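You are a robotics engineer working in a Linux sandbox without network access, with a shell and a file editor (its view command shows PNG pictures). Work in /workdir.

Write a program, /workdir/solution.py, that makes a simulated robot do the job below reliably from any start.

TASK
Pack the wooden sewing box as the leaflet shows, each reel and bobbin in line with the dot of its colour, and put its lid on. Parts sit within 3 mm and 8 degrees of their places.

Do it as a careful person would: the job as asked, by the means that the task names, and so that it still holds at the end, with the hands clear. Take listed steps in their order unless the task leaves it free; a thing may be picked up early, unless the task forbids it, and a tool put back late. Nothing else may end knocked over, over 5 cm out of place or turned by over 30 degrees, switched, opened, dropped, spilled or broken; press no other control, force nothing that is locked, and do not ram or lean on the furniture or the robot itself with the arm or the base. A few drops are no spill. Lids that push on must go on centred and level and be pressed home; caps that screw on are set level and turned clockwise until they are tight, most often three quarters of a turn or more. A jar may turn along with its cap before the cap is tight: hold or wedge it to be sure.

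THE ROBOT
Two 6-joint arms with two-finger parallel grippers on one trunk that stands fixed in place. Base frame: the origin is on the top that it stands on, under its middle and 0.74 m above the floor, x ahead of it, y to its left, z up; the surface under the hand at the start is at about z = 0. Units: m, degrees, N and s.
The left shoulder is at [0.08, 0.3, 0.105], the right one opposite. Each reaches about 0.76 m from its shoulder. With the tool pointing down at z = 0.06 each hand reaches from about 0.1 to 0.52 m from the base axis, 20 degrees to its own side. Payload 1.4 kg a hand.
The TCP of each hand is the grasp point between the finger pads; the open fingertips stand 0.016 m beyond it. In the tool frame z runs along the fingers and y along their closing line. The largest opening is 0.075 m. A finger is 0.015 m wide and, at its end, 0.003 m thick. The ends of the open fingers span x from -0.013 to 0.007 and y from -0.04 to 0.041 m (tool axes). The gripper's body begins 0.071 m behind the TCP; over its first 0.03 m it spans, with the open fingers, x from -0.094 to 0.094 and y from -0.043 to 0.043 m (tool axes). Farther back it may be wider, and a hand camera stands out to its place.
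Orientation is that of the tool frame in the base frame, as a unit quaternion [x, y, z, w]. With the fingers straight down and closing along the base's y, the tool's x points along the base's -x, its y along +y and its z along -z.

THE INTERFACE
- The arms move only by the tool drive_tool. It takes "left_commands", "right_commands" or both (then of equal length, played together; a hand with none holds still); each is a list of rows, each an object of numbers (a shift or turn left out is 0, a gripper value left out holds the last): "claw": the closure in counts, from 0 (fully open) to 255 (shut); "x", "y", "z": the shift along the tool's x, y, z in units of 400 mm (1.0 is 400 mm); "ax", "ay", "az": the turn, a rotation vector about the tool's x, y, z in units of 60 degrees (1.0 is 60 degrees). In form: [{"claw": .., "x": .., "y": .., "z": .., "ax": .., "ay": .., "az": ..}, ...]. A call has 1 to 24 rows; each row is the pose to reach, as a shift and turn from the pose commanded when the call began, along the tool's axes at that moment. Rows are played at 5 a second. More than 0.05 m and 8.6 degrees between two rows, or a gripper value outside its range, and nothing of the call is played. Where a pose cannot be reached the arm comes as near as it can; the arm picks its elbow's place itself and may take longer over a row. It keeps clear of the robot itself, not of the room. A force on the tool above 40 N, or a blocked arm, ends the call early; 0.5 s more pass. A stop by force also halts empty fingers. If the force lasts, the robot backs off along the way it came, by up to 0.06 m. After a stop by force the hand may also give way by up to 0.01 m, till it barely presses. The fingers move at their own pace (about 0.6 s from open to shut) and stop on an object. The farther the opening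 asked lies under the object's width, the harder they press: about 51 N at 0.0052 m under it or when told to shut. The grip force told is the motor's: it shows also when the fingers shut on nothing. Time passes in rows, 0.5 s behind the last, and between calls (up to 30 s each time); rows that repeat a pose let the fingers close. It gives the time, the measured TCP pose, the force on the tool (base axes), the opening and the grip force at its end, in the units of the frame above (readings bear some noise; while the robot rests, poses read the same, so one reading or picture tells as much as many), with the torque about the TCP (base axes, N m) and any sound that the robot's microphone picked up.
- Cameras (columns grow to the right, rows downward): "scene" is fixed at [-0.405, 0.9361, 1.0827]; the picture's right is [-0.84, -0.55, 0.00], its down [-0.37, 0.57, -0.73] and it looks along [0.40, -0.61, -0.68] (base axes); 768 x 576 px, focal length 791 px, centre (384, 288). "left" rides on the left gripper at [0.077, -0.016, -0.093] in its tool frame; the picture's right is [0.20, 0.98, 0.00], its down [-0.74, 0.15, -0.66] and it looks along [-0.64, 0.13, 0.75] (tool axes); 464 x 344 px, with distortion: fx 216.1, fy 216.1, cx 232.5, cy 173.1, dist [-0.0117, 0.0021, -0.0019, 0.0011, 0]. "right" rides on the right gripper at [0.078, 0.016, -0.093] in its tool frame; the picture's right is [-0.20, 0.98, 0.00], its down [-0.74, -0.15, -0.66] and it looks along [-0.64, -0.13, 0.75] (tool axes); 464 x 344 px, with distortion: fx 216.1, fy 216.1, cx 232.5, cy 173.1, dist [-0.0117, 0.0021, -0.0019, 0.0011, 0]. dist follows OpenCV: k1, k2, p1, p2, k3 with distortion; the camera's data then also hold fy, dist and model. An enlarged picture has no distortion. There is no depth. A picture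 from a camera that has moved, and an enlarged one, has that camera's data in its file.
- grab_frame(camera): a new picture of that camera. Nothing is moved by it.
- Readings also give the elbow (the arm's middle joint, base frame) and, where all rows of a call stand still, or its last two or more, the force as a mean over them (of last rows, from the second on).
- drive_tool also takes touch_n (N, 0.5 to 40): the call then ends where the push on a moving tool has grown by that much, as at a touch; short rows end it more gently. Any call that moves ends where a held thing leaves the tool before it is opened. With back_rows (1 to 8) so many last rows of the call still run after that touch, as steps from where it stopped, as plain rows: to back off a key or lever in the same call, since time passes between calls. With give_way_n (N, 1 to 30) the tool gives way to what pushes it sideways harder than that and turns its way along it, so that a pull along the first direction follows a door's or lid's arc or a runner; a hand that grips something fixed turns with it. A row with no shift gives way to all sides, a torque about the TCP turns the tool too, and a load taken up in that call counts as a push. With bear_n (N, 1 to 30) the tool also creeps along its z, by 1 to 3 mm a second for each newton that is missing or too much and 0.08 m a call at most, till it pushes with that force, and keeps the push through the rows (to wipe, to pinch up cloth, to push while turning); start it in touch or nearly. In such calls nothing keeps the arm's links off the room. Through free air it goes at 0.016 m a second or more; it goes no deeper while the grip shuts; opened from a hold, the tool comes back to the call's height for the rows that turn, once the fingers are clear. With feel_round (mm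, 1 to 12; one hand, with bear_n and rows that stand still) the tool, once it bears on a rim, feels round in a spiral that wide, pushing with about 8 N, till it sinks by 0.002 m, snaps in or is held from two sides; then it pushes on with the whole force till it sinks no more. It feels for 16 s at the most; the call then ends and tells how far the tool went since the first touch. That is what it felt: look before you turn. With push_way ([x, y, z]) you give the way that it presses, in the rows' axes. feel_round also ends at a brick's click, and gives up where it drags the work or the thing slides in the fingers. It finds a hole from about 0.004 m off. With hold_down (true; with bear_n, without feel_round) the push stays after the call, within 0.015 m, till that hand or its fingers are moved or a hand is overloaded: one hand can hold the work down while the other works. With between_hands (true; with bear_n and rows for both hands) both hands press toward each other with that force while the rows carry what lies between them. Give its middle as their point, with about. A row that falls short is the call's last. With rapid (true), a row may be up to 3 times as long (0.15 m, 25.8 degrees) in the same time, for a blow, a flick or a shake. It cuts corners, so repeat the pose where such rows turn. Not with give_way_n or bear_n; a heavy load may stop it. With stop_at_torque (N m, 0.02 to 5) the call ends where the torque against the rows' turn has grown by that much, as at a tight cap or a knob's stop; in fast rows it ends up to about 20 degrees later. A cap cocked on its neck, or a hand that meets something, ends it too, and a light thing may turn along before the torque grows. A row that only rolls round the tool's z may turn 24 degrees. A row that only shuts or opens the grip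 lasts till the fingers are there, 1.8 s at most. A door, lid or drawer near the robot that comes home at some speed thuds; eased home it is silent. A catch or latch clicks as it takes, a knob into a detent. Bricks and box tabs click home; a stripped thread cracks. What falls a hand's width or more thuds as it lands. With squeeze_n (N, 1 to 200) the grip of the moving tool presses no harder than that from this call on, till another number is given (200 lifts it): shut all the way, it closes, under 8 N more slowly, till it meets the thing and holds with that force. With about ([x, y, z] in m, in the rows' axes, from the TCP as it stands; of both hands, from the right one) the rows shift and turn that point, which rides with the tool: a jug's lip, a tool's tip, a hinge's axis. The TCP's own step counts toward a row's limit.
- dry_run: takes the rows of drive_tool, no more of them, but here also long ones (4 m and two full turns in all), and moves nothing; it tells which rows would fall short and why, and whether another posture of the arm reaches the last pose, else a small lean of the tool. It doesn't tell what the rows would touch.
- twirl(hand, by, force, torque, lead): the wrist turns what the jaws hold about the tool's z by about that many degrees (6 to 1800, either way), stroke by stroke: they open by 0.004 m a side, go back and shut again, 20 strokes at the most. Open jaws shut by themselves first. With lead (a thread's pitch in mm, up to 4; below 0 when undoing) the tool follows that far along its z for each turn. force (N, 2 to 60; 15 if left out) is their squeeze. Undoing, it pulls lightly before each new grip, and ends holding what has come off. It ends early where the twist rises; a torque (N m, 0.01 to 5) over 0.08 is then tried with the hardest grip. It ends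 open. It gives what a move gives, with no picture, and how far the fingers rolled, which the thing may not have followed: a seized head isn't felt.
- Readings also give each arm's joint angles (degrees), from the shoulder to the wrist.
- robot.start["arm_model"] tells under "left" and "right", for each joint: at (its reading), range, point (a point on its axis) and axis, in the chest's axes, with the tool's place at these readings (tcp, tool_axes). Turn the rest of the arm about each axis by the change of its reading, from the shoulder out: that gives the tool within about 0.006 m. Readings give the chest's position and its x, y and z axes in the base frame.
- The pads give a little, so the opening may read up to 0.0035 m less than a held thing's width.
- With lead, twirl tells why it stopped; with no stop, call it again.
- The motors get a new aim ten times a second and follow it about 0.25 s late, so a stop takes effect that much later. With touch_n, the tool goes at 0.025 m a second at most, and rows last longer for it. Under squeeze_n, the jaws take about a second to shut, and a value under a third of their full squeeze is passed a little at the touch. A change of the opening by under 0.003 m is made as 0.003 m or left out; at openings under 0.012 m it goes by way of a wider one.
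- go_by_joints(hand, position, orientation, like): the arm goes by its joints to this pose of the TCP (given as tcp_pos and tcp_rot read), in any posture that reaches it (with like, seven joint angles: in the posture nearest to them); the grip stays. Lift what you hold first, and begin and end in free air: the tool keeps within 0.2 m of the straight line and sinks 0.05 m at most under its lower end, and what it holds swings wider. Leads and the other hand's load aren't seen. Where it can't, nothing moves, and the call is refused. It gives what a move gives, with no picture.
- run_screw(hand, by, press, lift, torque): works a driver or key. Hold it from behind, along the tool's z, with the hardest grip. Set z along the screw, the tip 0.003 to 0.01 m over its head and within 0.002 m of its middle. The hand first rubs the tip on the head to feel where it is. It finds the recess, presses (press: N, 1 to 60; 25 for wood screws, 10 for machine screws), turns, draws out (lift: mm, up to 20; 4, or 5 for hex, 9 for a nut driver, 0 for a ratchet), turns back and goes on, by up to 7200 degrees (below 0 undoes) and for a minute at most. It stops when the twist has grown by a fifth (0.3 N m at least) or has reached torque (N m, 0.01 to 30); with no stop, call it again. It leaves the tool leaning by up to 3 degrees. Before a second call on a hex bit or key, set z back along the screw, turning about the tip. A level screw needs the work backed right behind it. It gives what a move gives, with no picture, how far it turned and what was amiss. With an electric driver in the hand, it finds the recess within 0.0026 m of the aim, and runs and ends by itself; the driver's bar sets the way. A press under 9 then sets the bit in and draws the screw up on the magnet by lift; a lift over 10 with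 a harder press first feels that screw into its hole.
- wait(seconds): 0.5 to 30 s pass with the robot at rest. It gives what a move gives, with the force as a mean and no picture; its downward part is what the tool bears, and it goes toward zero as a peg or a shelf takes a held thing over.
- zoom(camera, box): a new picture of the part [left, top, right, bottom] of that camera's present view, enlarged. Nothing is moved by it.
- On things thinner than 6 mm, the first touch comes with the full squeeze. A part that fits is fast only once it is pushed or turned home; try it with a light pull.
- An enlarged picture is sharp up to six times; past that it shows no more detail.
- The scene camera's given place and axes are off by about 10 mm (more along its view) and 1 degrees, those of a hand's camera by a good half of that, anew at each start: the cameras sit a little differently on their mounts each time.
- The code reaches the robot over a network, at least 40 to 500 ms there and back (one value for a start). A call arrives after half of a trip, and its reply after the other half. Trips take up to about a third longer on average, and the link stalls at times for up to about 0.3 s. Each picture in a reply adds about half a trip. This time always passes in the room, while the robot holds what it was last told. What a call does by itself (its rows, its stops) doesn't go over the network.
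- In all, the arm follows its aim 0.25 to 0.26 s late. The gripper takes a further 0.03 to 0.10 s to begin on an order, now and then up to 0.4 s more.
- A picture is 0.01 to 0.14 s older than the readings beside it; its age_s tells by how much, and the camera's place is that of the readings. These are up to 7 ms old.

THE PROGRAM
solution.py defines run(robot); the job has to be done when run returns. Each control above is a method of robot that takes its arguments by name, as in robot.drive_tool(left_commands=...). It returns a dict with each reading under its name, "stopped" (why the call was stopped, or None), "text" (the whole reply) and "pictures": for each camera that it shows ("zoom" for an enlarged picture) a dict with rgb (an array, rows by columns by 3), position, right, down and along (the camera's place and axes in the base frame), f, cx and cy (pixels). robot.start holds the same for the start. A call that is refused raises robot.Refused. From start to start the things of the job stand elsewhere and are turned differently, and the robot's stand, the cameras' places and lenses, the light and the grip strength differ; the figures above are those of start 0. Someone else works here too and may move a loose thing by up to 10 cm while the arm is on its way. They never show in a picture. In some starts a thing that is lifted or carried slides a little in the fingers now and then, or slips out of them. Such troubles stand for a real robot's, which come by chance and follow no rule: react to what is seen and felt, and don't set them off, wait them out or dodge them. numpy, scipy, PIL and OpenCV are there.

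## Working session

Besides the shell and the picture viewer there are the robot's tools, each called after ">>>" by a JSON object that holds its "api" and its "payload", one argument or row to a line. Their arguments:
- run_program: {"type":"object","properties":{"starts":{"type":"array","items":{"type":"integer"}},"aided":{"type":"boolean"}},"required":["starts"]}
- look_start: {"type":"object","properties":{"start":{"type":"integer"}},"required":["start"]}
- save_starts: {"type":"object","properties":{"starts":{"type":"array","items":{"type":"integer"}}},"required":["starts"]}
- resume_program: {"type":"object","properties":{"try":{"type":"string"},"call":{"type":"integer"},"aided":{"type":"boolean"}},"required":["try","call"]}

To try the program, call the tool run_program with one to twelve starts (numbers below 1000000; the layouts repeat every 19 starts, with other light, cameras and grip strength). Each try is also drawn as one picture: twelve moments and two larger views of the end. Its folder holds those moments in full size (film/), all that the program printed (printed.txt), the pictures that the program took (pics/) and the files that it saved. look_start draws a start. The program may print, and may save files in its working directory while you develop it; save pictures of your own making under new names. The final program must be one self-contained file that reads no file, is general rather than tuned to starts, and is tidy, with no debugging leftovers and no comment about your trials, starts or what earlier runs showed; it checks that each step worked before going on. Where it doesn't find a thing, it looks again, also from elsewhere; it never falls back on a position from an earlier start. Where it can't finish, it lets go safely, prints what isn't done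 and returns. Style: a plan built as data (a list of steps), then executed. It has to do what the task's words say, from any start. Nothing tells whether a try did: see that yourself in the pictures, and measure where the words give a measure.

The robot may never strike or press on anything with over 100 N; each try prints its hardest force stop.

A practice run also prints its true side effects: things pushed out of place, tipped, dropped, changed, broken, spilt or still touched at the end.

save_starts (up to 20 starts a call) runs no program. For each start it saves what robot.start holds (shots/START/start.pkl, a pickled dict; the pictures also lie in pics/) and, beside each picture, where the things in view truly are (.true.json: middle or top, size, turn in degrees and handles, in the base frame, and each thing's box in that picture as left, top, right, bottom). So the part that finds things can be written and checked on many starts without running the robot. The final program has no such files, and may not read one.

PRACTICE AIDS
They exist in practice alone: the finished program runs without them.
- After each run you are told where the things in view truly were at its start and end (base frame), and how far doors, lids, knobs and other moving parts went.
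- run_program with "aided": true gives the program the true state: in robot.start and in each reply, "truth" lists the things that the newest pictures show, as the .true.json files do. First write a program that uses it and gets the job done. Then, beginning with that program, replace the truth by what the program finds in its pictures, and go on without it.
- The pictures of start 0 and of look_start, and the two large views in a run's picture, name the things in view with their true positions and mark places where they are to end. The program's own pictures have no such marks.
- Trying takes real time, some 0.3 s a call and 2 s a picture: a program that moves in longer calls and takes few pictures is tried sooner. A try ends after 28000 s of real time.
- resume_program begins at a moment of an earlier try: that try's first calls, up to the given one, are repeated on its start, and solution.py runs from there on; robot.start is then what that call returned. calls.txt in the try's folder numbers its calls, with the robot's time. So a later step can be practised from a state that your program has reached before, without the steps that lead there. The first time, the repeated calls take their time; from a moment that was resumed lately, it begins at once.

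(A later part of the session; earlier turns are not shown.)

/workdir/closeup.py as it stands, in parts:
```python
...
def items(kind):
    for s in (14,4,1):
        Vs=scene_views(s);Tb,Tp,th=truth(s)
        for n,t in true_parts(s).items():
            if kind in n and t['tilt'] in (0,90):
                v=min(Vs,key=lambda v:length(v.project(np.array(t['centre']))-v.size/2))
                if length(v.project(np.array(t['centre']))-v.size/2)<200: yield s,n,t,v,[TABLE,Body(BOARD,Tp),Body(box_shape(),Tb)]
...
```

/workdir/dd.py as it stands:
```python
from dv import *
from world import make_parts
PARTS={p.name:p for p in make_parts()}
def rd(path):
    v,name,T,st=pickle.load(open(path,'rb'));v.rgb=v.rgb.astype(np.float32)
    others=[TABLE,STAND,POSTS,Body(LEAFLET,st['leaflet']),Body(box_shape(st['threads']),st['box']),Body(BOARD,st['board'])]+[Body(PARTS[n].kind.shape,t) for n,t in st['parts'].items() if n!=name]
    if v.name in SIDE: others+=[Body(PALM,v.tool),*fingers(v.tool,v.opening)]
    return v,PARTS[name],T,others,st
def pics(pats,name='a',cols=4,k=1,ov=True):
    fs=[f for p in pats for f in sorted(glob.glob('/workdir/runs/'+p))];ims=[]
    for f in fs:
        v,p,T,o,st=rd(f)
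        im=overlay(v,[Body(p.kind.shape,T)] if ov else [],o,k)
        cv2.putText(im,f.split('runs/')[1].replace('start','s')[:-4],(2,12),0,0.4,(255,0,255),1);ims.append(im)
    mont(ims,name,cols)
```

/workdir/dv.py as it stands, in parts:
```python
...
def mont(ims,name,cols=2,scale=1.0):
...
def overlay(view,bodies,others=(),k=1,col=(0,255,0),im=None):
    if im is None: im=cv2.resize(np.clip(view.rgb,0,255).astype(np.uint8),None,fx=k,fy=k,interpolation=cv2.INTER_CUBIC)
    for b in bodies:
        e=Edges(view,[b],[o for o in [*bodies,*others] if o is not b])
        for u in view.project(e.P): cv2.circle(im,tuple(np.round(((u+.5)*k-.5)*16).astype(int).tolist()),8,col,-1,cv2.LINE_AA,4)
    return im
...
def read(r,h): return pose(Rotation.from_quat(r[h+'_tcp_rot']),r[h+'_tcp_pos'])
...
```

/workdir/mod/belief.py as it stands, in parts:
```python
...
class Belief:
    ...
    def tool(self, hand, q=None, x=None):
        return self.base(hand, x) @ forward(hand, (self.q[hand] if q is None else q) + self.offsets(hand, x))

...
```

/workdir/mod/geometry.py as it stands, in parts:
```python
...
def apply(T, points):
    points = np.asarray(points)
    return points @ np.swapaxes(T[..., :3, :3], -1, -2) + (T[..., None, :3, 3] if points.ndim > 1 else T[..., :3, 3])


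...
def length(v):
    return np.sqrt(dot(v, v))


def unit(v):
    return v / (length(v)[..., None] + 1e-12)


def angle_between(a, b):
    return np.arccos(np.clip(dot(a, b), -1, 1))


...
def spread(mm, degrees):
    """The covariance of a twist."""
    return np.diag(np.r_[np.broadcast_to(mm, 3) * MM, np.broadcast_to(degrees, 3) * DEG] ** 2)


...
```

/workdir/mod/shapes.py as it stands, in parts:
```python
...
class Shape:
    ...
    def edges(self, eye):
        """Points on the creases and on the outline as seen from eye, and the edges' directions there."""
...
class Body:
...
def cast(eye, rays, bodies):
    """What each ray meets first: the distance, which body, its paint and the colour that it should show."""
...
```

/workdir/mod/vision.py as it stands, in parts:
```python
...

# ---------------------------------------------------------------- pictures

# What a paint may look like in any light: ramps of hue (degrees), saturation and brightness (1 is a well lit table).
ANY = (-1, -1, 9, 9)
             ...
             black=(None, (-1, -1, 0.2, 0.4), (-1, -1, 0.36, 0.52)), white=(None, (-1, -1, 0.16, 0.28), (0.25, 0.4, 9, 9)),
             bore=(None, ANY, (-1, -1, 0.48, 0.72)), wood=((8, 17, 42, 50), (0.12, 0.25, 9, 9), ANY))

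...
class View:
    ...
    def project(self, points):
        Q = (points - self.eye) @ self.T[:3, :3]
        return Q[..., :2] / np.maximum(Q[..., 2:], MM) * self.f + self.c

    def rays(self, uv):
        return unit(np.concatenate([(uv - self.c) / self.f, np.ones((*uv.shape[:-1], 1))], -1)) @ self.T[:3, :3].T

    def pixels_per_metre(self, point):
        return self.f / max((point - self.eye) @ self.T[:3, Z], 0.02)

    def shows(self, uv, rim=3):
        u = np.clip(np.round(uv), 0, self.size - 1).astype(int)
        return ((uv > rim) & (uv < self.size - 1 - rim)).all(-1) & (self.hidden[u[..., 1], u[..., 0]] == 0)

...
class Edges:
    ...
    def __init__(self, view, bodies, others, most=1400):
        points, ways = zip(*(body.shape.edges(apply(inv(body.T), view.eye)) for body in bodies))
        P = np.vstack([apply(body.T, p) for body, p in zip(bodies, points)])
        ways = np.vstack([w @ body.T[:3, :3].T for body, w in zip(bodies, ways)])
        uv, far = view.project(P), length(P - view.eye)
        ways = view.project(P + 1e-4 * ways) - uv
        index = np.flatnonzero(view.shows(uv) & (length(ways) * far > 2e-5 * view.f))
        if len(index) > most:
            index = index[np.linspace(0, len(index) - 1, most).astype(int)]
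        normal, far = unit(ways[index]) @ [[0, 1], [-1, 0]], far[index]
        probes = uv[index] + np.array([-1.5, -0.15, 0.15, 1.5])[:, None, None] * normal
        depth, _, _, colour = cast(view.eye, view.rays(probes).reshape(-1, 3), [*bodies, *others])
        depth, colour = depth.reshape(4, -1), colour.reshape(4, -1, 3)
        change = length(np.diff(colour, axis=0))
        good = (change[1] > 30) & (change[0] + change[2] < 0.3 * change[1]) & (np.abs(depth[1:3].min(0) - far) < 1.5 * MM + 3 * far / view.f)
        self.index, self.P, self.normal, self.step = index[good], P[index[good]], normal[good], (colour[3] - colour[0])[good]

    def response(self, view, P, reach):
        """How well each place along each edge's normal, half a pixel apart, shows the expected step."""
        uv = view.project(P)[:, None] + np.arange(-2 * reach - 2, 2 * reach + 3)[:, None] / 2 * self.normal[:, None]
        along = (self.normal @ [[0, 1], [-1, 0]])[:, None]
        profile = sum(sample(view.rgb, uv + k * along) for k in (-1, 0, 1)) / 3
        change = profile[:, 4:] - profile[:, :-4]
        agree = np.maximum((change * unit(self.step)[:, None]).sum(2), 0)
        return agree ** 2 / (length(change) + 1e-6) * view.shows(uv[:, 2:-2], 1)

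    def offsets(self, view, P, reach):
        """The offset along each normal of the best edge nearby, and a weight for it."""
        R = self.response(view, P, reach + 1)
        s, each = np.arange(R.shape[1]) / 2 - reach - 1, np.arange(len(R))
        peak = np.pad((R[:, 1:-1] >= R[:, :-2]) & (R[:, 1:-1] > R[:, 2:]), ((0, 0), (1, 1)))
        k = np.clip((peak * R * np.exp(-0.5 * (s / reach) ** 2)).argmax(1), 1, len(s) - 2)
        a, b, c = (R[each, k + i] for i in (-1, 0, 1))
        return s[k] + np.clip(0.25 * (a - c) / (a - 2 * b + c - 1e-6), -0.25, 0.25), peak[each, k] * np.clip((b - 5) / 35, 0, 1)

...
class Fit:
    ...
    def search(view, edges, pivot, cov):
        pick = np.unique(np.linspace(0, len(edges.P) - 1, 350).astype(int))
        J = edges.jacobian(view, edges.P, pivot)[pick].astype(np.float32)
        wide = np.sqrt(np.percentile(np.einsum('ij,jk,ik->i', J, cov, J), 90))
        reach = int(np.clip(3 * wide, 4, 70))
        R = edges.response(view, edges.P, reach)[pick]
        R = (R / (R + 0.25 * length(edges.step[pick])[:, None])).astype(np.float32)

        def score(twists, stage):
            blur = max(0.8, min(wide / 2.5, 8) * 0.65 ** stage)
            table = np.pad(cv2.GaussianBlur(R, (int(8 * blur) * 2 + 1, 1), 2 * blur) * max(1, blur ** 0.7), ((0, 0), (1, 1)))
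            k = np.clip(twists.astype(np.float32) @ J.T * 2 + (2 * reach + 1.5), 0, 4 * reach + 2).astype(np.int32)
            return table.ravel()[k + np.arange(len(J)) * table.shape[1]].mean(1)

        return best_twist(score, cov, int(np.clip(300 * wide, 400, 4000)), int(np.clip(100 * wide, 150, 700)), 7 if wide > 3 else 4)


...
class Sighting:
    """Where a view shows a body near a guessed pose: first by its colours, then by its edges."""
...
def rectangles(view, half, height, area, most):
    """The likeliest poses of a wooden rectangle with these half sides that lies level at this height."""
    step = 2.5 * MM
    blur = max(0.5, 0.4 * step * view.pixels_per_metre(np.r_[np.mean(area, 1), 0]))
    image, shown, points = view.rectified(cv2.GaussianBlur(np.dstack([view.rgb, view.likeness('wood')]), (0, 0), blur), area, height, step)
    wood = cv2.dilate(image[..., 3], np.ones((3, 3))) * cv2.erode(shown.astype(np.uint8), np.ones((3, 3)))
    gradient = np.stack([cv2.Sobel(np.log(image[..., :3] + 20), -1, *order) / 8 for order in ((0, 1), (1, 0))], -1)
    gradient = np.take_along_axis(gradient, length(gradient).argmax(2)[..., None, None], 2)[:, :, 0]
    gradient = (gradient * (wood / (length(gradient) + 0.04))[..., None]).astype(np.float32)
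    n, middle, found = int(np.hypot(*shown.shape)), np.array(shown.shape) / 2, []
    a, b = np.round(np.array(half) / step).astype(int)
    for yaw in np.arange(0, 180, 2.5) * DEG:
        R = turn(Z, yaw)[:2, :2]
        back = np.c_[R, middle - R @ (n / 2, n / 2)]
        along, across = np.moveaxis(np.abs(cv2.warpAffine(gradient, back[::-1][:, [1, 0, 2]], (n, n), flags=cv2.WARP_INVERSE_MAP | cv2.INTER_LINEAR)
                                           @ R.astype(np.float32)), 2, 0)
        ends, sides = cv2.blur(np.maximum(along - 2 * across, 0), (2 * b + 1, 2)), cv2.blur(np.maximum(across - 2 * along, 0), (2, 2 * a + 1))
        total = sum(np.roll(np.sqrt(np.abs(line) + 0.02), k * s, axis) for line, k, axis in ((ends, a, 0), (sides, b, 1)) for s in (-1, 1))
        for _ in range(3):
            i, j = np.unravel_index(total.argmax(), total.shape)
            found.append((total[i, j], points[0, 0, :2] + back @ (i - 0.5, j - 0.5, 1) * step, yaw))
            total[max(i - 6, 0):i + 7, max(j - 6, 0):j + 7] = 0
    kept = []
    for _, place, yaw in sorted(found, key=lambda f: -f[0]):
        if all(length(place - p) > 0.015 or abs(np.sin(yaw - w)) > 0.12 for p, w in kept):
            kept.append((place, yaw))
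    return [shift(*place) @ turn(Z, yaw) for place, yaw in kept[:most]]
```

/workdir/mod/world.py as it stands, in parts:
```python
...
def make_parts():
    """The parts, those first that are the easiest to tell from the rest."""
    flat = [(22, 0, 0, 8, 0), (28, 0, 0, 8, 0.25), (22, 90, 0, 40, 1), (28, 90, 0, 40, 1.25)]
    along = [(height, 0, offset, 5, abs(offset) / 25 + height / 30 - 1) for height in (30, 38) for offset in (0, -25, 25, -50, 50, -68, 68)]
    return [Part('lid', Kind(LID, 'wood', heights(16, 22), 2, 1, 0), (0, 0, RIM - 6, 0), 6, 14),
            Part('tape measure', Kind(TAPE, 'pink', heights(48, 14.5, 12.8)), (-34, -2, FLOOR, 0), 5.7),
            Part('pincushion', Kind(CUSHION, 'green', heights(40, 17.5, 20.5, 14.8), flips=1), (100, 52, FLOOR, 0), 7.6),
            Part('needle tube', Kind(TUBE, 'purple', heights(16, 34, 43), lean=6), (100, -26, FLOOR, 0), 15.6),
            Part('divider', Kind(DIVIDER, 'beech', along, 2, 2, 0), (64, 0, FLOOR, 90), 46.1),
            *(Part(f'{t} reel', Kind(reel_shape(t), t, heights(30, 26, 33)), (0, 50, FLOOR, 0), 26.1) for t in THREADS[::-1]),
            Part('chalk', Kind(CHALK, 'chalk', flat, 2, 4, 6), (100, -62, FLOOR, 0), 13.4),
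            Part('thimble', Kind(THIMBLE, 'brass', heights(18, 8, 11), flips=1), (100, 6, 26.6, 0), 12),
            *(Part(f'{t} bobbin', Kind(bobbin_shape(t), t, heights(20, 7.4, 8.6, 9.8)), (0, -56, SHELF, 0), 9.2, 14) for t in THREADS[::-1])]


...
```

View /workdir/v/a.png

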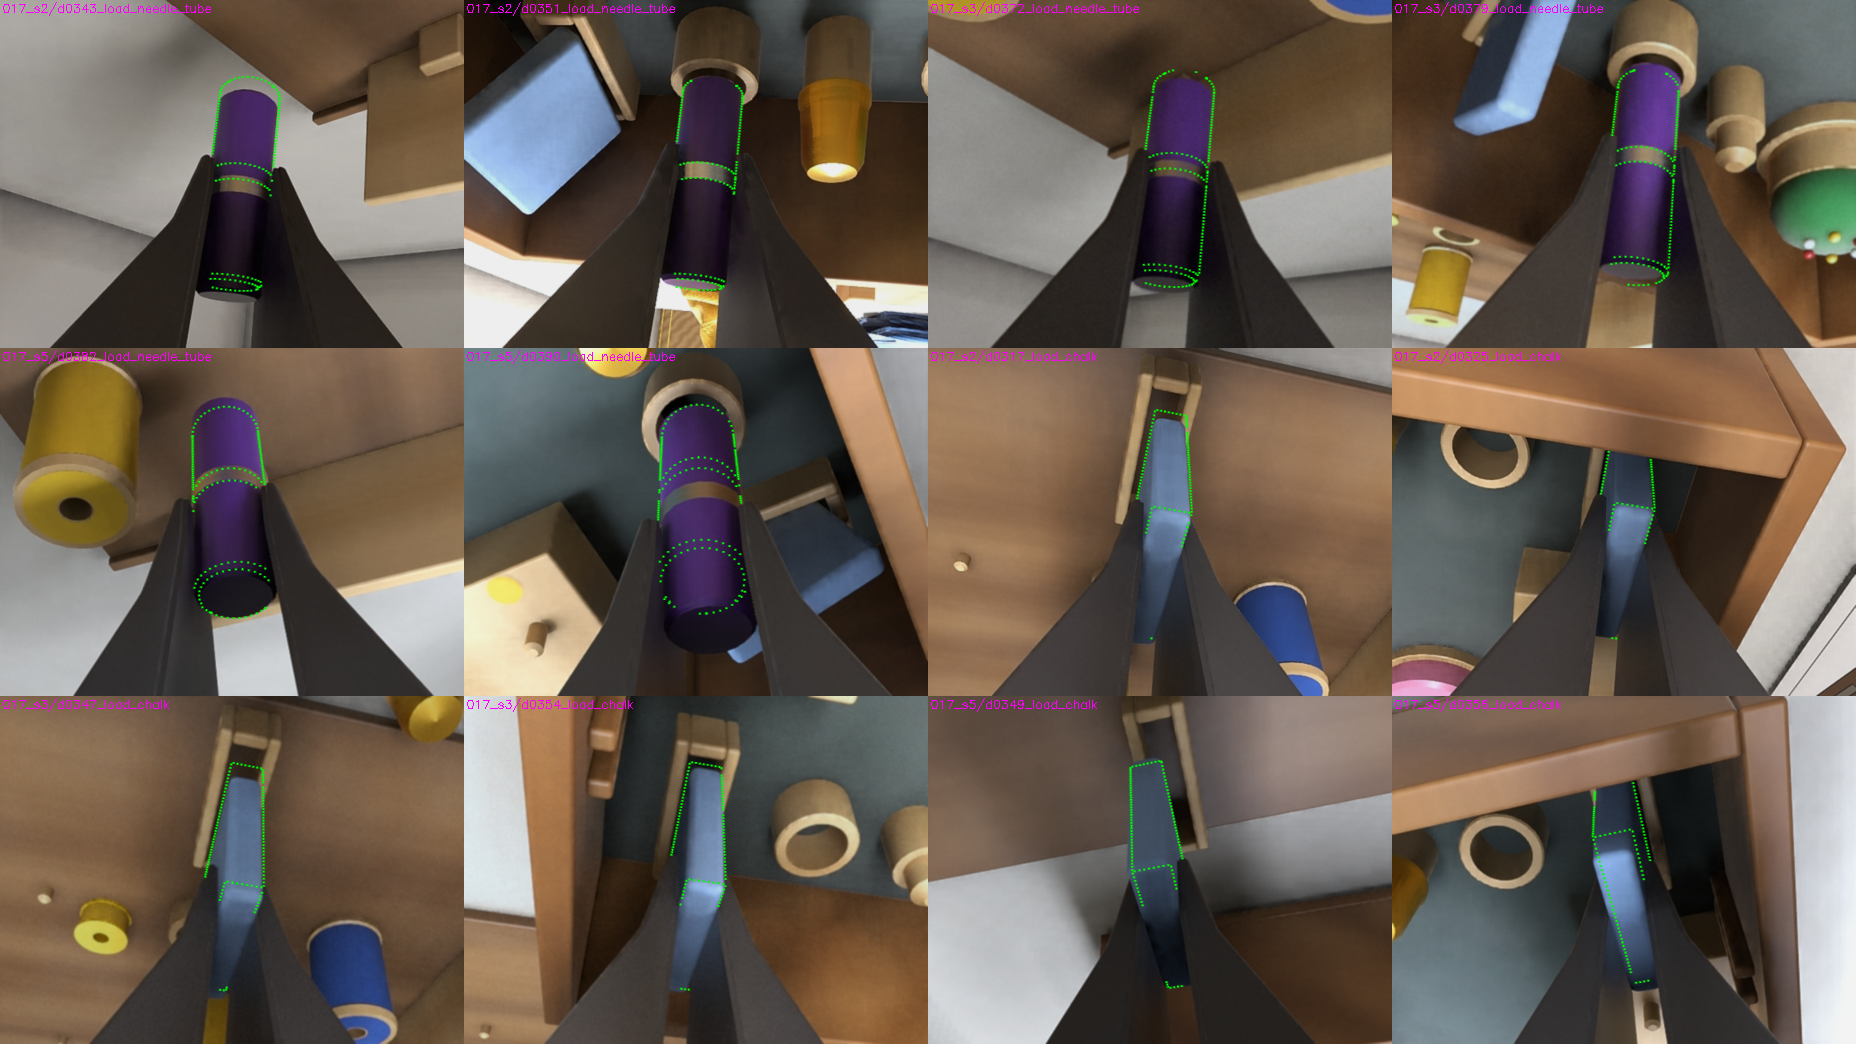

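```bash
cd /workdir && export OMP_NUM_THREADS=1; python - <<'EOF'
from dd import *
fs=sorted(glob.glob('runs/017_start[12]/*load_*bobbin*'))[:12]
ims=[]
for f in fs:
    v,p,T,o,st=rd(f)
    cov=block_diag(v.tool[:3,:3],v.tool[:3,:3]);cov=cov@spread((2,.5,2),(1.5,4,1.5))@cov.T
    s=Sighting(v,Body(p.kind.shape,T),o,p.kind.colour,cov)
    im=overlay(v,[Body(p.kind.shape,s.T)],o,2)
    c=(v.project(apply(s.T,p.kind.shape.centre))*2).astype(int)
    im=np.pad(im,((200,200),(200,200),(0,0)))[c[1]:c[1]+400,c[0]:c[0]+400].copy()
    cv2.putText(im,f.split('runs/')[1].replace('start','s')[:-4],(2,12),0,0.4,(255,0,255),1);ims.append(im)
mont(ims,'a',4)
EOF
ls runs/016_start3/pics | head; grep -l truth runs/01*/printed.txt | head -3; cat shots/0/pics/000_left.true.json | head -c 900
```

```text
000_left.json
000_left.png
000_right.json
000_right.png
000_scene.json
000_scene.png
{"time_s": 0.0, "things": [{"name": "wooden sewing box", "centre": [0.365, 0.13, 0.034], "size": [0.276, 0.19, 0.068], "yaw": -90.0, "tilt": 0, "foot_top_z": [0.0, 0.068], "box": [-3, -6, 229, 196]}, {"name": "cotton reel", "centre": [0.512, -0.3, 0.022], "size": [0.03, 0.03, 0.044], "yaw": -55.0, "tilt": 0, "foot_top_z": [0.0, 0.044]}, {"name": "plastic bobbin", "centre": [0.106, -0.069, 0.006], "size": [0.021, 0.02, 0.012], "yaw": 118.0, "tilt": 0, "foot_top_z": [0.0, 0.012]}, {"name": "cotton reel", "centre": [0.375, -0.258, 0.028], "size": [0.03, 0.03, 0.044], "yaw": -90.0, "tilt": 0, "foot_top_z": [0.006, 0.05]}, {"name": "plastic bobbin", "centre": [0.381, -0.162, 0.012], "size": [0.021, 0.02, 0.012], "yaw": 155.0, "tilt": 0, "foot_top_z": [0.006, 0.018]}, {"name": "cotton reel", "centre": [0.415, -0.055, 0.028], "size": [0.03, 0.03, 0.044], "yaw": 77.0, "tilt": 0, "foot_top_z": [0
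```

View /workdir/v/a.png

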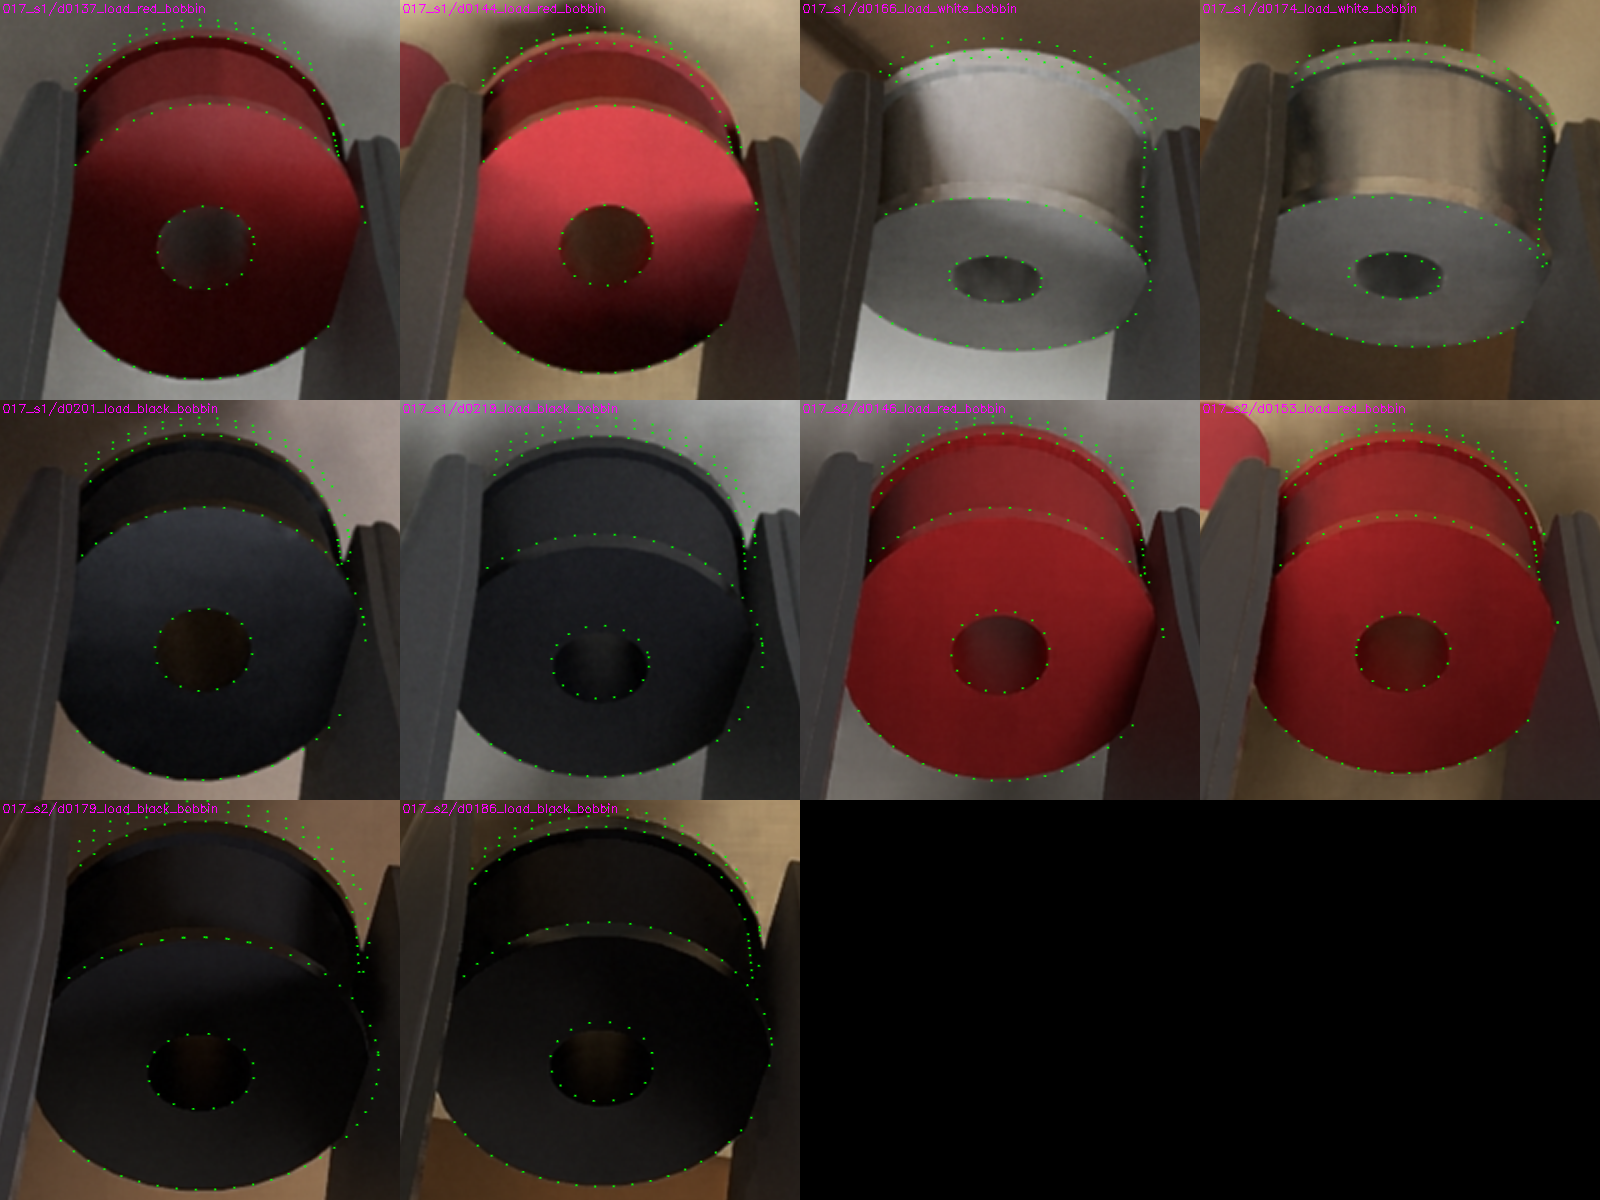

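```bash
cd /workdir && cat > bench.py <<'EOF'
from dd import *
import re,collections,multiprocessing as mp
def tcov(c,T):
    R=block_diag(T[:3,:3],T[:3,:3]);return R@c@R.T
def one(f):
    v,p,T,o,st=rd(f);tag=f.split('/')[-1].split('_')[1];t=time.time()
    cov=dict(load=tcov(spread((2.5,.5,2.5),(1.5,PITCH,1.5)),v.tool),study=spread((4,4,1.5),(4,4,4)),seat=spread((1,1,2.5),(4,4,1)))[tag]
    s=Sighting(v,Body(p.kind.shape,T),o,p.kind.colour,cov)
    return f,tag,p.name,s.T,T,v.tool,s.score,s.match,s.seen,time.time()-t,s.cov
PITCH=4
def bench(pat='runs/017_start*/d0*.pkl',tags=('load','study','seat'),verbose=False):
    fs=[f for f in sorted(glob.glob(pat)) if f.split('/')[-1].split('_')[1] in tags]
    with mp.Pool(2) as pool: R=pool.map(one,fs)
    stat=collections.defaultdict(lambda:collections.defaultdict(list));prev=None
    for f,tag,name,T,T0,tool,sc,ma,seen,dt,cov in R:
        k=name.split()[-1];c=PARTS[name].kind.shape.centre;S=stat[k]
        S['sc_'+tag].append(sc);S['dt'].append(dt)
        tilt=np.arccos(min(abs(T[2,2]),1))/DEG;tilt=min(tilt,90-tilt)
        if tag=='load':
            G=inv(tool)@T;S['y'].append(abs(apply(G,c)[1])/MM);S['roll'].append(abs(G[1,2])/DEG)
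            if prev and prev[0]==name and prev[1]=='load':
                d=length(G[:3,3]-prev[2][:3,3])/MM;a=angle_between(G[:3,2],prev[2][:3,2])/DEG
                S['pair'].append(d);S['pairdeg'].append(a)
                if verbose: print(f[9:],(G[:3,3]-prev[2][:3,3])/MM,round(a,1),round(sc,2))
            elif prev and prev[1]=='study': S['tilt1'].append(tilt)
            prev=(name,tag,G)
        else:
            prev=(name,tag,None)
            if ma>.55: S['tilt_'+tag].append(tilt)
            if tag=='seat': S['seat'].append(length(apply(T,c)-apply(T0,c))/MM)
    keys=['sc_load','sc_study','sc_seat','y','roll','pair','pairdeg','tilt1','tilt_study','tilt_seat','seat','dt']
    print(' '*11+''.join(f'{k:>11s}' for k in keys))
    for k,S in stat.items(): print(f'{k:11s}'+''.join(f'{np.mean(S[q]):6.2f}/{(min if q[:2]=="sc" else max)(S[q]):4.1f}' if S[q] else ' '*11 for q in keys))
    return R
if __name__=='__main__': bench(*sys.argv[1:2])
EOF
export OMP_NUM_THREADS=1; sed -i "s/Kind(LID, 'wood'/Kind(LID, 'lid'/" mod/world.py; sed -i "s/wood=((8, 17/lid=((8, 17/; s/likeness('wood')/likeness('lid')/" mod/vision.py; time python bench.py
```

```text
               sc_load   sc_study    sc_seat          y       roll       pair    pairdeg      tilt1 tilt_study  tilt_seat       seat         dt
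reel         0.58/ 0.3  0.60/ 0.0  0.78/ 0.7  0.28/ 1.7  0.41/ 1.3  0.99/ 4.3  0.62/ 3.5  0.85/ 2.4  0.47/ 2.9  0.44/ 1.0  0.71/ 1.2  0.09/ 0.1
bobbin       0.43/ 0.2  0.40/ 0.0  0.52/ 0.3  0.29/ 1.5  0.74/ 3.7  1.98/ 3.9  3.29/ 5.5  2.28/ 4.5  1.84/ 5.0  1.81/ 4.1  1.68/ 8.5  0.06/ 0.1
measure      0.59/ 0.3  0.43/ 0.4  0.77/ 0.8  0.24/ 0.4  0.25/ 0.4  0.33/ 0.4  0.59/ 0.7  0.60/ 0.7  1.66/ 2.9  0.16/ 0.2  0.52/ 0.7  0.07/ 0.1
pincushion   0.49/ 0.3  0.34/ 0.2  0.57/ 0.4  0.23/ 0.4  0.43/ 0.7  2.39/ 3.6  3.59/ 6.3  1.63/ 2.1  3.46/ 5.5  2.44/ 2.6  2.06/ 5.0  0.08/ 0.1
thimble      0.43/ 0.3  0.61/ 0.3  0.66/ 0.6  0.19/ 0.7  0.39/ 0.7  2.20/ 4.1  0.42/ 0.7  0.65/ 1.1  1.52/ 2.8  1.25/ 2.3  1.09/ 1.2  0.06/ 0.1
chalk        0.50/ 0.3  0.69/ 0.6  0.26/ 0.1  0.64/ 1.5  0.76/ 1.9  2.42/ 2.7  2.29/ 5.3  3.56/ 8.3  1.86/ 2.2  5.64/ 7.3  4.59/ 4.8  0.05/ 0.1
tube         0.46/ 0.3  0.51/ 0.4  0.36/ 0.1  0.24/ 0.7  0.31/ 0.9  4.95/ 6.5  4.18/ 7.7  3.46/ 7.6  1.80/ 4.3  4.06/ 7.9  2.89/ 4.4  0.06/ 0.1
divider      0.63/ 0.4  0.51/ 0.2  0.57/ 0.6  0.10/ 0.2  0.67/ 1.3  1.06/ 1.1  1.17/ 1.2  1.47/ 1.5  4.39/ 6.1             2.20/ 2.2  0.06/ 0.1
real	0m6.964s
user	0m11.728s
sys	0m0.554s
```

```bash
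cd /workdir && cat >> bench.py <<'EOF'
def crops(pats,name='a',cols=4,size=440,k=None,gamma=1.0):
    ims=[]
    for f in [f for p in pats for f in sorted(glob.glob('/workdir/runs/'+p))]:
        v,p,T,o,st=rd(f);r=one(f);b=Body(p.kind.shape,r[3])
        kk=k or min(3,size/2.1/(b.shape.radius*v.pixels_per_metre(b.centre)))
        im=cv2.resize((255*(np.clip(v.rgb,0,255)/255)**gamma).astype(np.uint8),None,fx=kk,fy=kk,interpolation=cv2.INTER_CUBIC)
        im=overlay(v,[b],o,kk,im=im);c=np.clip(v.project(b.centre),0,v.size)*kk;c=c.astype(int);h=size//2
        im=np.pad(im,((h,h),(h,h),(0,0)))[c[1]:c[1]+size,c[0]:c[0]+size].copy()
        cv2.putText(im,f.split('runs/')[1].replace('start','s')[:-4]+f' {r[6]:.2f}',(2,12),0,0.42,(255,0,255),1);ims.append(im)
    mont(ims,name,cols)
EOF
python - <<'EOF'
import re
s=open('/workdir/bench.py').read()
s=s.replace("if __name__=='__main__': bench(*sys.argv[1:2])\n","")+"if __name__=='__main__': bench(*sys.argv[1:2])\n"
open('/workdir/bench.py','w').write(s)
EOF
export OMP_NUM_THREADS=1; python -c "
from bench import *
crops(['017_start3/*[dyt]_pincushion*','017_start5/*[dyt]_thimble*','017_start5/*[dyt]_needle*'],gamma=.7)"
```

```text
(no output)
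```

View /workdir/v/a.png

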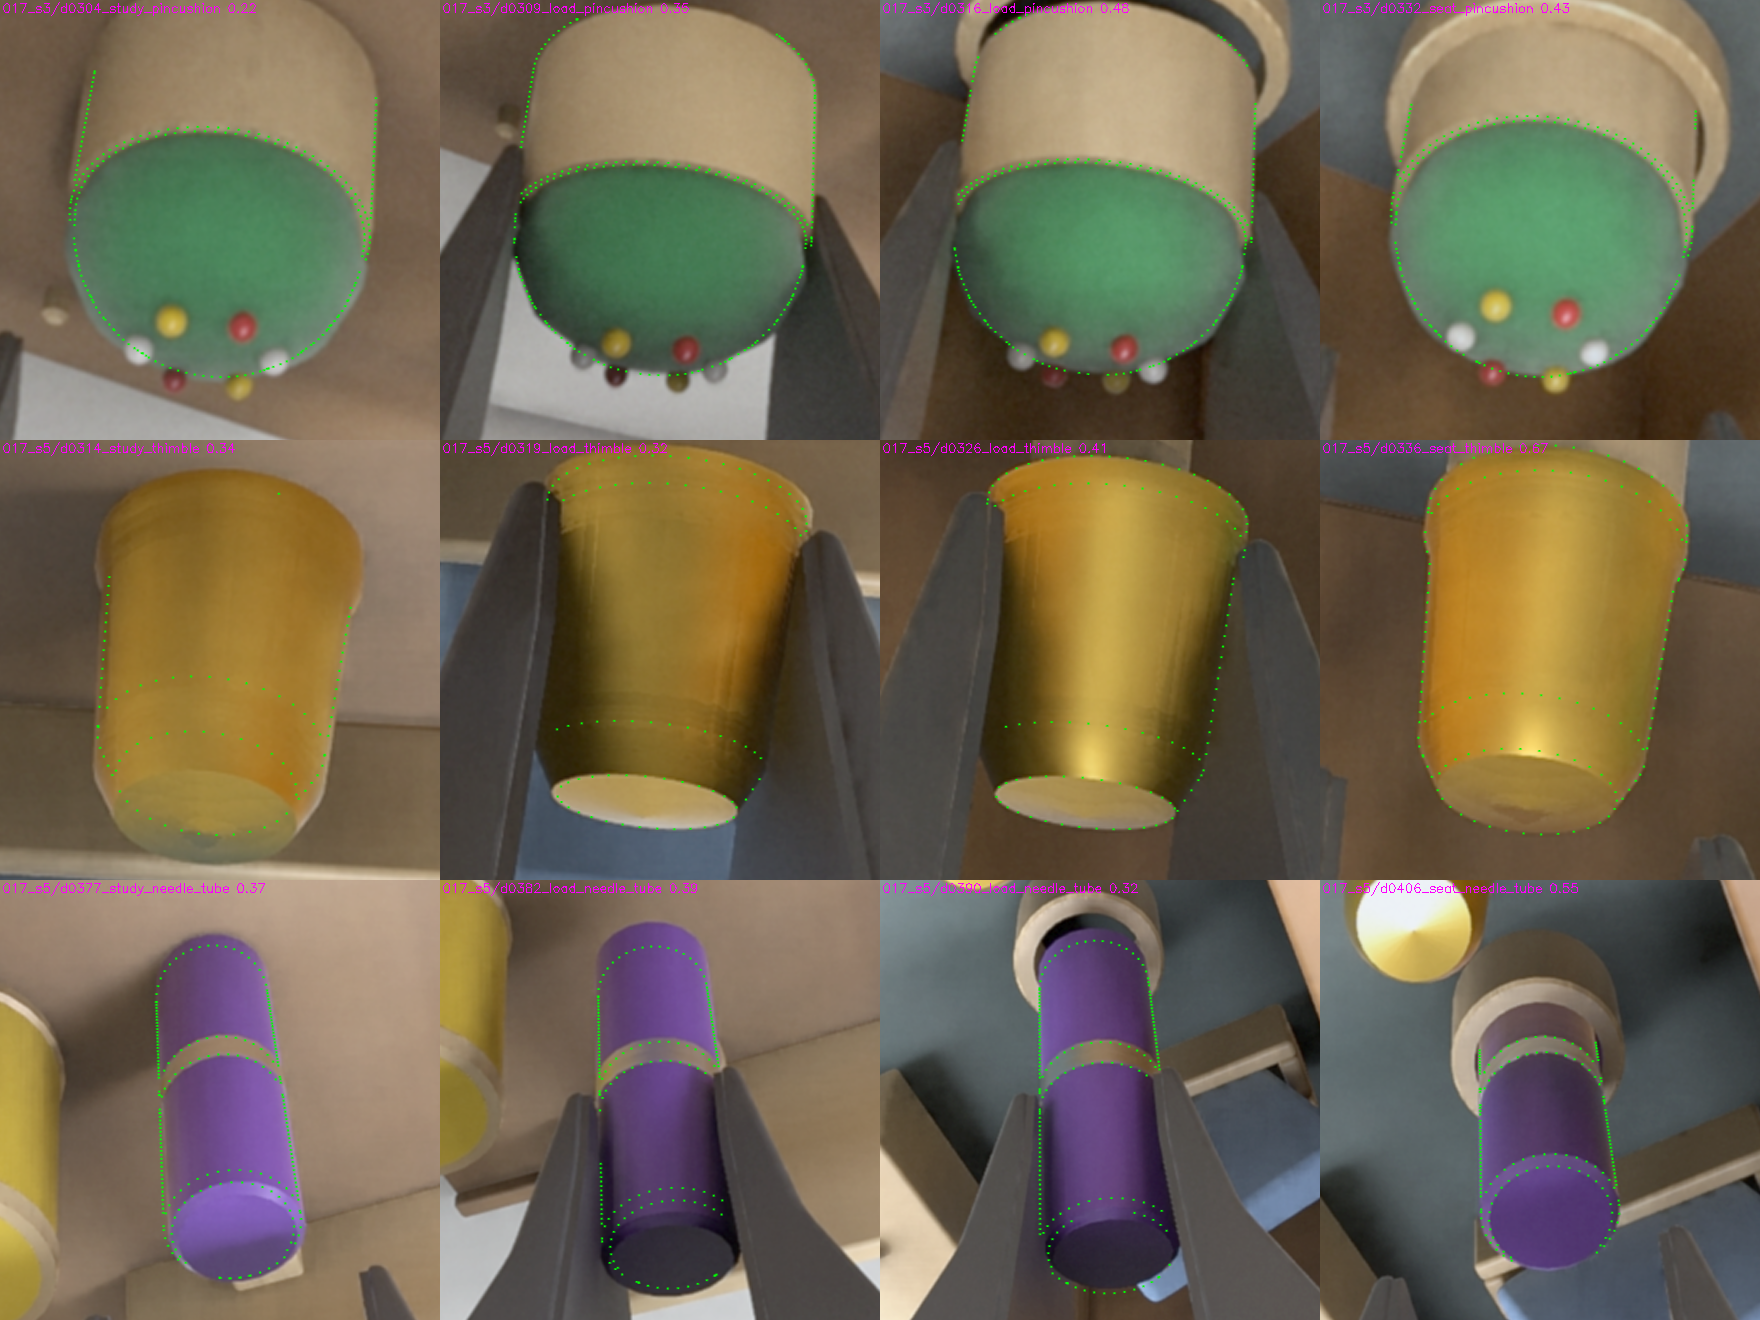

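```bash
cd /workdir && cp -r mod mod_017 && export OMP_NUM_THREADS=1 && cat evalfind.py | head -40; python - <<'EOF'
s=open('/workdir/mod/vision.py').read()
s=s.replace("""        depth, _, _, colour = cast(view.eye, view.rays(probes).reshape(-1, 3), [*bodies, *others])
        depth, colour = depth.reshape(4, -1), colour.reshape(4, -1, 3)
""","""        depth, who, paint, colour = (a.reshape(4, -1, *a.shape[1:]) for a in cast(view.eye, view.rays(probes).reshape(-1, 3), [*bodies, *others]))
""")
s=s.replace("""self.step = index[good], P[index[good]], normal[good], (colour[3] - colour[0])[good]
""","""self.step = index[good], P[index[good]], normal[good], (colour[3] - colour[0])[good]
        self.crease = (paint[0] == paint[3])[good]
""")
old=s[s.index("        change = profile[:, 4:] - profile[:, :-4]"):s.index("    def offsets(")]
new='''        change = profile[:, 4:] - profile[:, :-4]
        if K['norm']:
            change = change * ((K['norm'] + 130) / (K['norm'] + profile[:, 2:-2].max(2)))[..., None]
        if K['back']:
            change = change - K['back'] * cv2.blur(change, (17, 1))
        size, agree = length(change), (change * unit(self.step)[:, None]).sum(2)
        agree = np.maximum(agree, -agree * np.where(self.crease, K['rev'], K['rev2'])[:, None])
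        return np.maximum(agree ** 2 / (size + 1e-6), K['floor'] * size) * view.shows(uv[:, 2:-2], 1)

'''
s=s.replace(old,new)
s=s.replace("""        R = (R / (R + 0.25 * length(edges.step[pick])[:, None])).astype(np.float32)
""","""        if K['nms']:
            R = R * (R >= cv2.dilate(R, np.ones((1, 3))))
            R = (R ** 2 / (R ** 2 + (K['c0'] + K['c1'] * length(edges.step[pick])[:, None]) ** 2)).astype(np.float32)
        else:
            R = (R / (R + 0.25 * length(edges.step[pick])[:, None])).astype(np.float32)
""")
s=s.replace("""            table = np.pad(cv2.GaussianBlur(R, (int(8 * blur) * 2 + 1, 1), 2 * blur) * max(1, blur ** 0.7), ((0, 0), (1, 1)))
""","""            table = np.pad(cv2.GaussianBlur(R, (int(8 * blur) * 2 + 1, 1), 2 * blur) * max(1, blur ** 0.7), ((0, 0), (1, 1)))
            if K['nms']:
                table = np.zeros_like(table)
                for r in np.linspace(0.25, 2.5, 8):
                    table[:, 1:-1] = np.maximum(table[:, 1:-1], np.exp(-0.5 * (r - 0.25) ** 2) * cv2.dilate(R, np.ones((1, 2 * int(2 * r * blur) + 1))))
""")
s=s.replace("# ---------------------------------------------------------------- pictures\n","# ---------------------------------------------------------------- pictures\nK = dict(norm=0, back=0, rev=0, rev2=0, floor=0, nms=0, c0=10, c1=0.05, n=1, elite=16)\n")
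s=s.replace("int(np.clip(300 * wide, 400, 4000)), int(np.clip(100 * wide, 150, 700)), 7 if wide > 3 else 4)","K['n'] * int(np.clip(300 * wide, 400, 4000)), K['n'] * int(np.clip(100 * wide, 150, 700)), 7 if wide > 3 else 4)")
open('/workdir/mod/vision.py','w').write(s)
EOF
cat > b2.py <<'EOF'
from bench import *
import io,contextlib,vision
def run(**k):
    K0=dict(vision.K);vision.K.update(k)
    with contextlib.redirect_stdout(io.StringIO()) as o: R=bench()
    vision.K.update(K0)
    rows=[l for l in o.getvalue().split('\n')[1:] if l]
    tab=np.array([[float(l[11+11*i:17+11*i].strip() or 'nan') for i in range(12)] for l in rows])
    w=np.array([3,3,1,1,1,1,1,.5])[:,None];m=np.nansum(tab*w,0)/np.sum(~np.isnan(tab)*w,0)
    print(f'{str(k):95s}',np.round(m,2));return o.getvalue()
if __name__=='__main__':
    print('sc_load sc_study sc_seat y roll pair pairdeg tilt1 tilt_study tilt_seat seat dt')
    for a in sys.argv[1:]: o=run(**eval('dict('+a+')'))
    print(o)
EOF
python b2.py "" "nms=1" "nms=1,rev=.85" "nms=1,rev=.85,floor=.4" "nms=1,rev=.85,floor=.4,back=1" "nms=1,rev=.85,floor=.4,back=1,norm=40" "nms=1,rev=.85,floor=.4,back=1,norm=40,n=3"
```

```text
from dv import *
from search import *
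def ev(s,show=False):
    w,V=offline(s);TP=true_parts(s);t0=time.time();Tb,Tp,_=truth(s);G=w.belief.place('board')@inv(Tp)
    w.overview=lambda *a:V['leaf'];w.find_leaflet()
    w.parts['lid'].T=w.best_rectangle(V['lid'],LID,0.018,LID_AREA)[0]
    views=[V[k] for k in V if k[-1].isdigit()]
    for v in views: w.read_dots(v)
    txt=f'{s}: '+('' if w.threads()==THREADS else str(w.threads()))
    for least in (0.55,0.45):
        for p in list(w.parts.values())[1:]:
            if p.T is None: w.find(p,views,((0.01,.57),(-.38,.13)),least)
    for p in list(w.parts.values())[1:]:
        n=p.name[:3]+p.name.split()[-1][0];t=TP.get(p.name)
        if p.T is None: txt+=f' {n} MISSING';continue
        d=length(p.body.centre-apply(G,np.array(t['centre'])))*1000 if t else 0;tilt=np.degrees(np.arccos(abs(p.T[2,2])));dt=abs(tilt-(t['tilt'] if t else 0))
        if d>3.5 or dt>6 or p.quality<0.65: txt+=f" {n}[q{p.quality:.2f} d{d:.0f} t{tilt:.0f}/{t["tilt"] if t else "?"} {p.votes}]"
    print(txt,round(time.time()-t0),'s',flush=True)
    if show: mont([overlay(v,w.things(),w.fixtures()+[TABLE]) for v in views[:2]],'a');mont([overlay(v,w.things(),w.fixtures()+[TABLE]) for v in views[2:]],'b',3)
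    return w,V
if __name__=='__main__':
    for s in sys.argv[1:]: ev(int(s),len(sys.argv)==2)
sc_load sc_study sc_seat y roll pair pairdeg tilt1 tilt_study tilt_seat seat dt
{}                                                                                              [0.5 0.5 0.6 0.3 0.5 1.9 2.  1.7 1.7 1.9 1.7 0.1]
{'nms': 1}                                                                                      [0.5 0.5 0.6 0.2 0.5 1.6 1.9 1.9 1.4 2.1 1.7 0.1]
{'nms': 1, 'rev': 0.85}                                                                         [0.6 0.6 0.6 0.2 0.5 1.4 1.4 1.8 1.3 2.  1.7 0.1]
{'nms': 1, 'rev': 0.85, 'floor': 0.4}                                                           [0.7 0.6 0.7 0.2 0.4 1.  1.  1.4 1.  1.8 1.7 0.1]
{'nms': 1, 'rev': 0.85, 'floor': 0.4, 'back': 1}                                                [0.6 0.6 0.7 0.3 0.5 1.1 1.4 1.4 1.  2.1 1.7 0.1]
{'nms': 1, 'rev': 0.85, 'floor': 0.4, 'back': 1, 'norm': 40}                                    [0.7 0.7 0.7 0.3 0.5 1.4 1.4 1.5 0.8 2.2 1.9 0.1]
{'nms': 1, 'rev': 0.85, 'floor': 0.4, 'back': 1, 'norm': 40, 'n': 3}                            [0.7 0.7 0.7 0.3 0.5 1.4 1.4 1.5 0.9 2.4 2.1 0.1]
               sc_load   sc_study    sc_seat          y       roll       pair    pairdeg      tilt1 tilt_study  tilt_seat       seat         dt
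reel         0.73/ 0.6  0.70/ 0.1  0.80/ 0.7  0.24/ 1.6  0.40/ 1.4  1.21/ 3.1  1.04/ 4.1  1.24/ 4.9  0.80/ 2.8  0.81/ 1.7  0.77/ 1.5  0.15/ 0.3
bobbin       0.68/ 0.4  0.59/ 0.0  0.69/ 0.4  0.29/ 1.5  0.65/ 3.9  1.33/ 2.8  1.24/ 5.4  1.18/ 4.7  0.46/ 1.4  1.18/ 4.8  2.06/ 9.4  0.09/ 0.1
measure      0.80/ 0.7  0.69/ 0.7  0.84/ 0.8  0.15/ 0.2  0.41/ 0.6  0.37/ 0.5  0.55/ 0.6  0.70/ 0.7  0.42/ 0.5  0.32/ 0.4  0.43/ 0.6  0.10/ 0.1
pincushion   0.71/ 0.6  0.61/ 0.6  0.75/ 0.6  0.15/ 0.3  0.35/ 0.7  1.32/ 2.4  3.06/ 5.9  1.37/ 2.2  2.15/ 2.3  5.34/ 7.1  2.77/ 4.8  0.10/ 0.1
thimble      0.54/ 0.4  0.67/ 0.5  0.64/ 0.6  0.06/ 0.1  0.27/ 0.5  0.53/ 0.6  0.29/ 0.3  0.47/ 0.8  1.36/ 2.9  0.40/ 0.5  1.25/ 1.4  0.08/ 0.1
chalk        0.68/ 0.4  0.84/ 0.8  0.47/ 0.2  0.61/ 1.7  0.73/ 2.6  2.08/ 3.6  2.76/ 7.3  3.95/ 9.4  1.15/ 1.8  7.76/ 8.8  6.73/ 8.2  0.07/ 0.1
tube         0.68/ 0.4  0.76/ 0.7  0.54/ 0.3  0.23/ 0.4  0.41/ 1.0  3.52/ 5.3  2.01/ 4.6  3.35/ 7.5  0.63/ 1.0  6.75/13.4  3.62/ 4.7  0.09/ 0.1
divider      0.63/ 0.6  0.51/ 0.1  0.60/ 0.6  0.38/ 0.6  0.89/ 1.1  1.43/ 1.4  0.50/ 0.5  1.02/ 1.0  1.81/ 1.8             0.99/ 1.0  0.09/ 0.1
```

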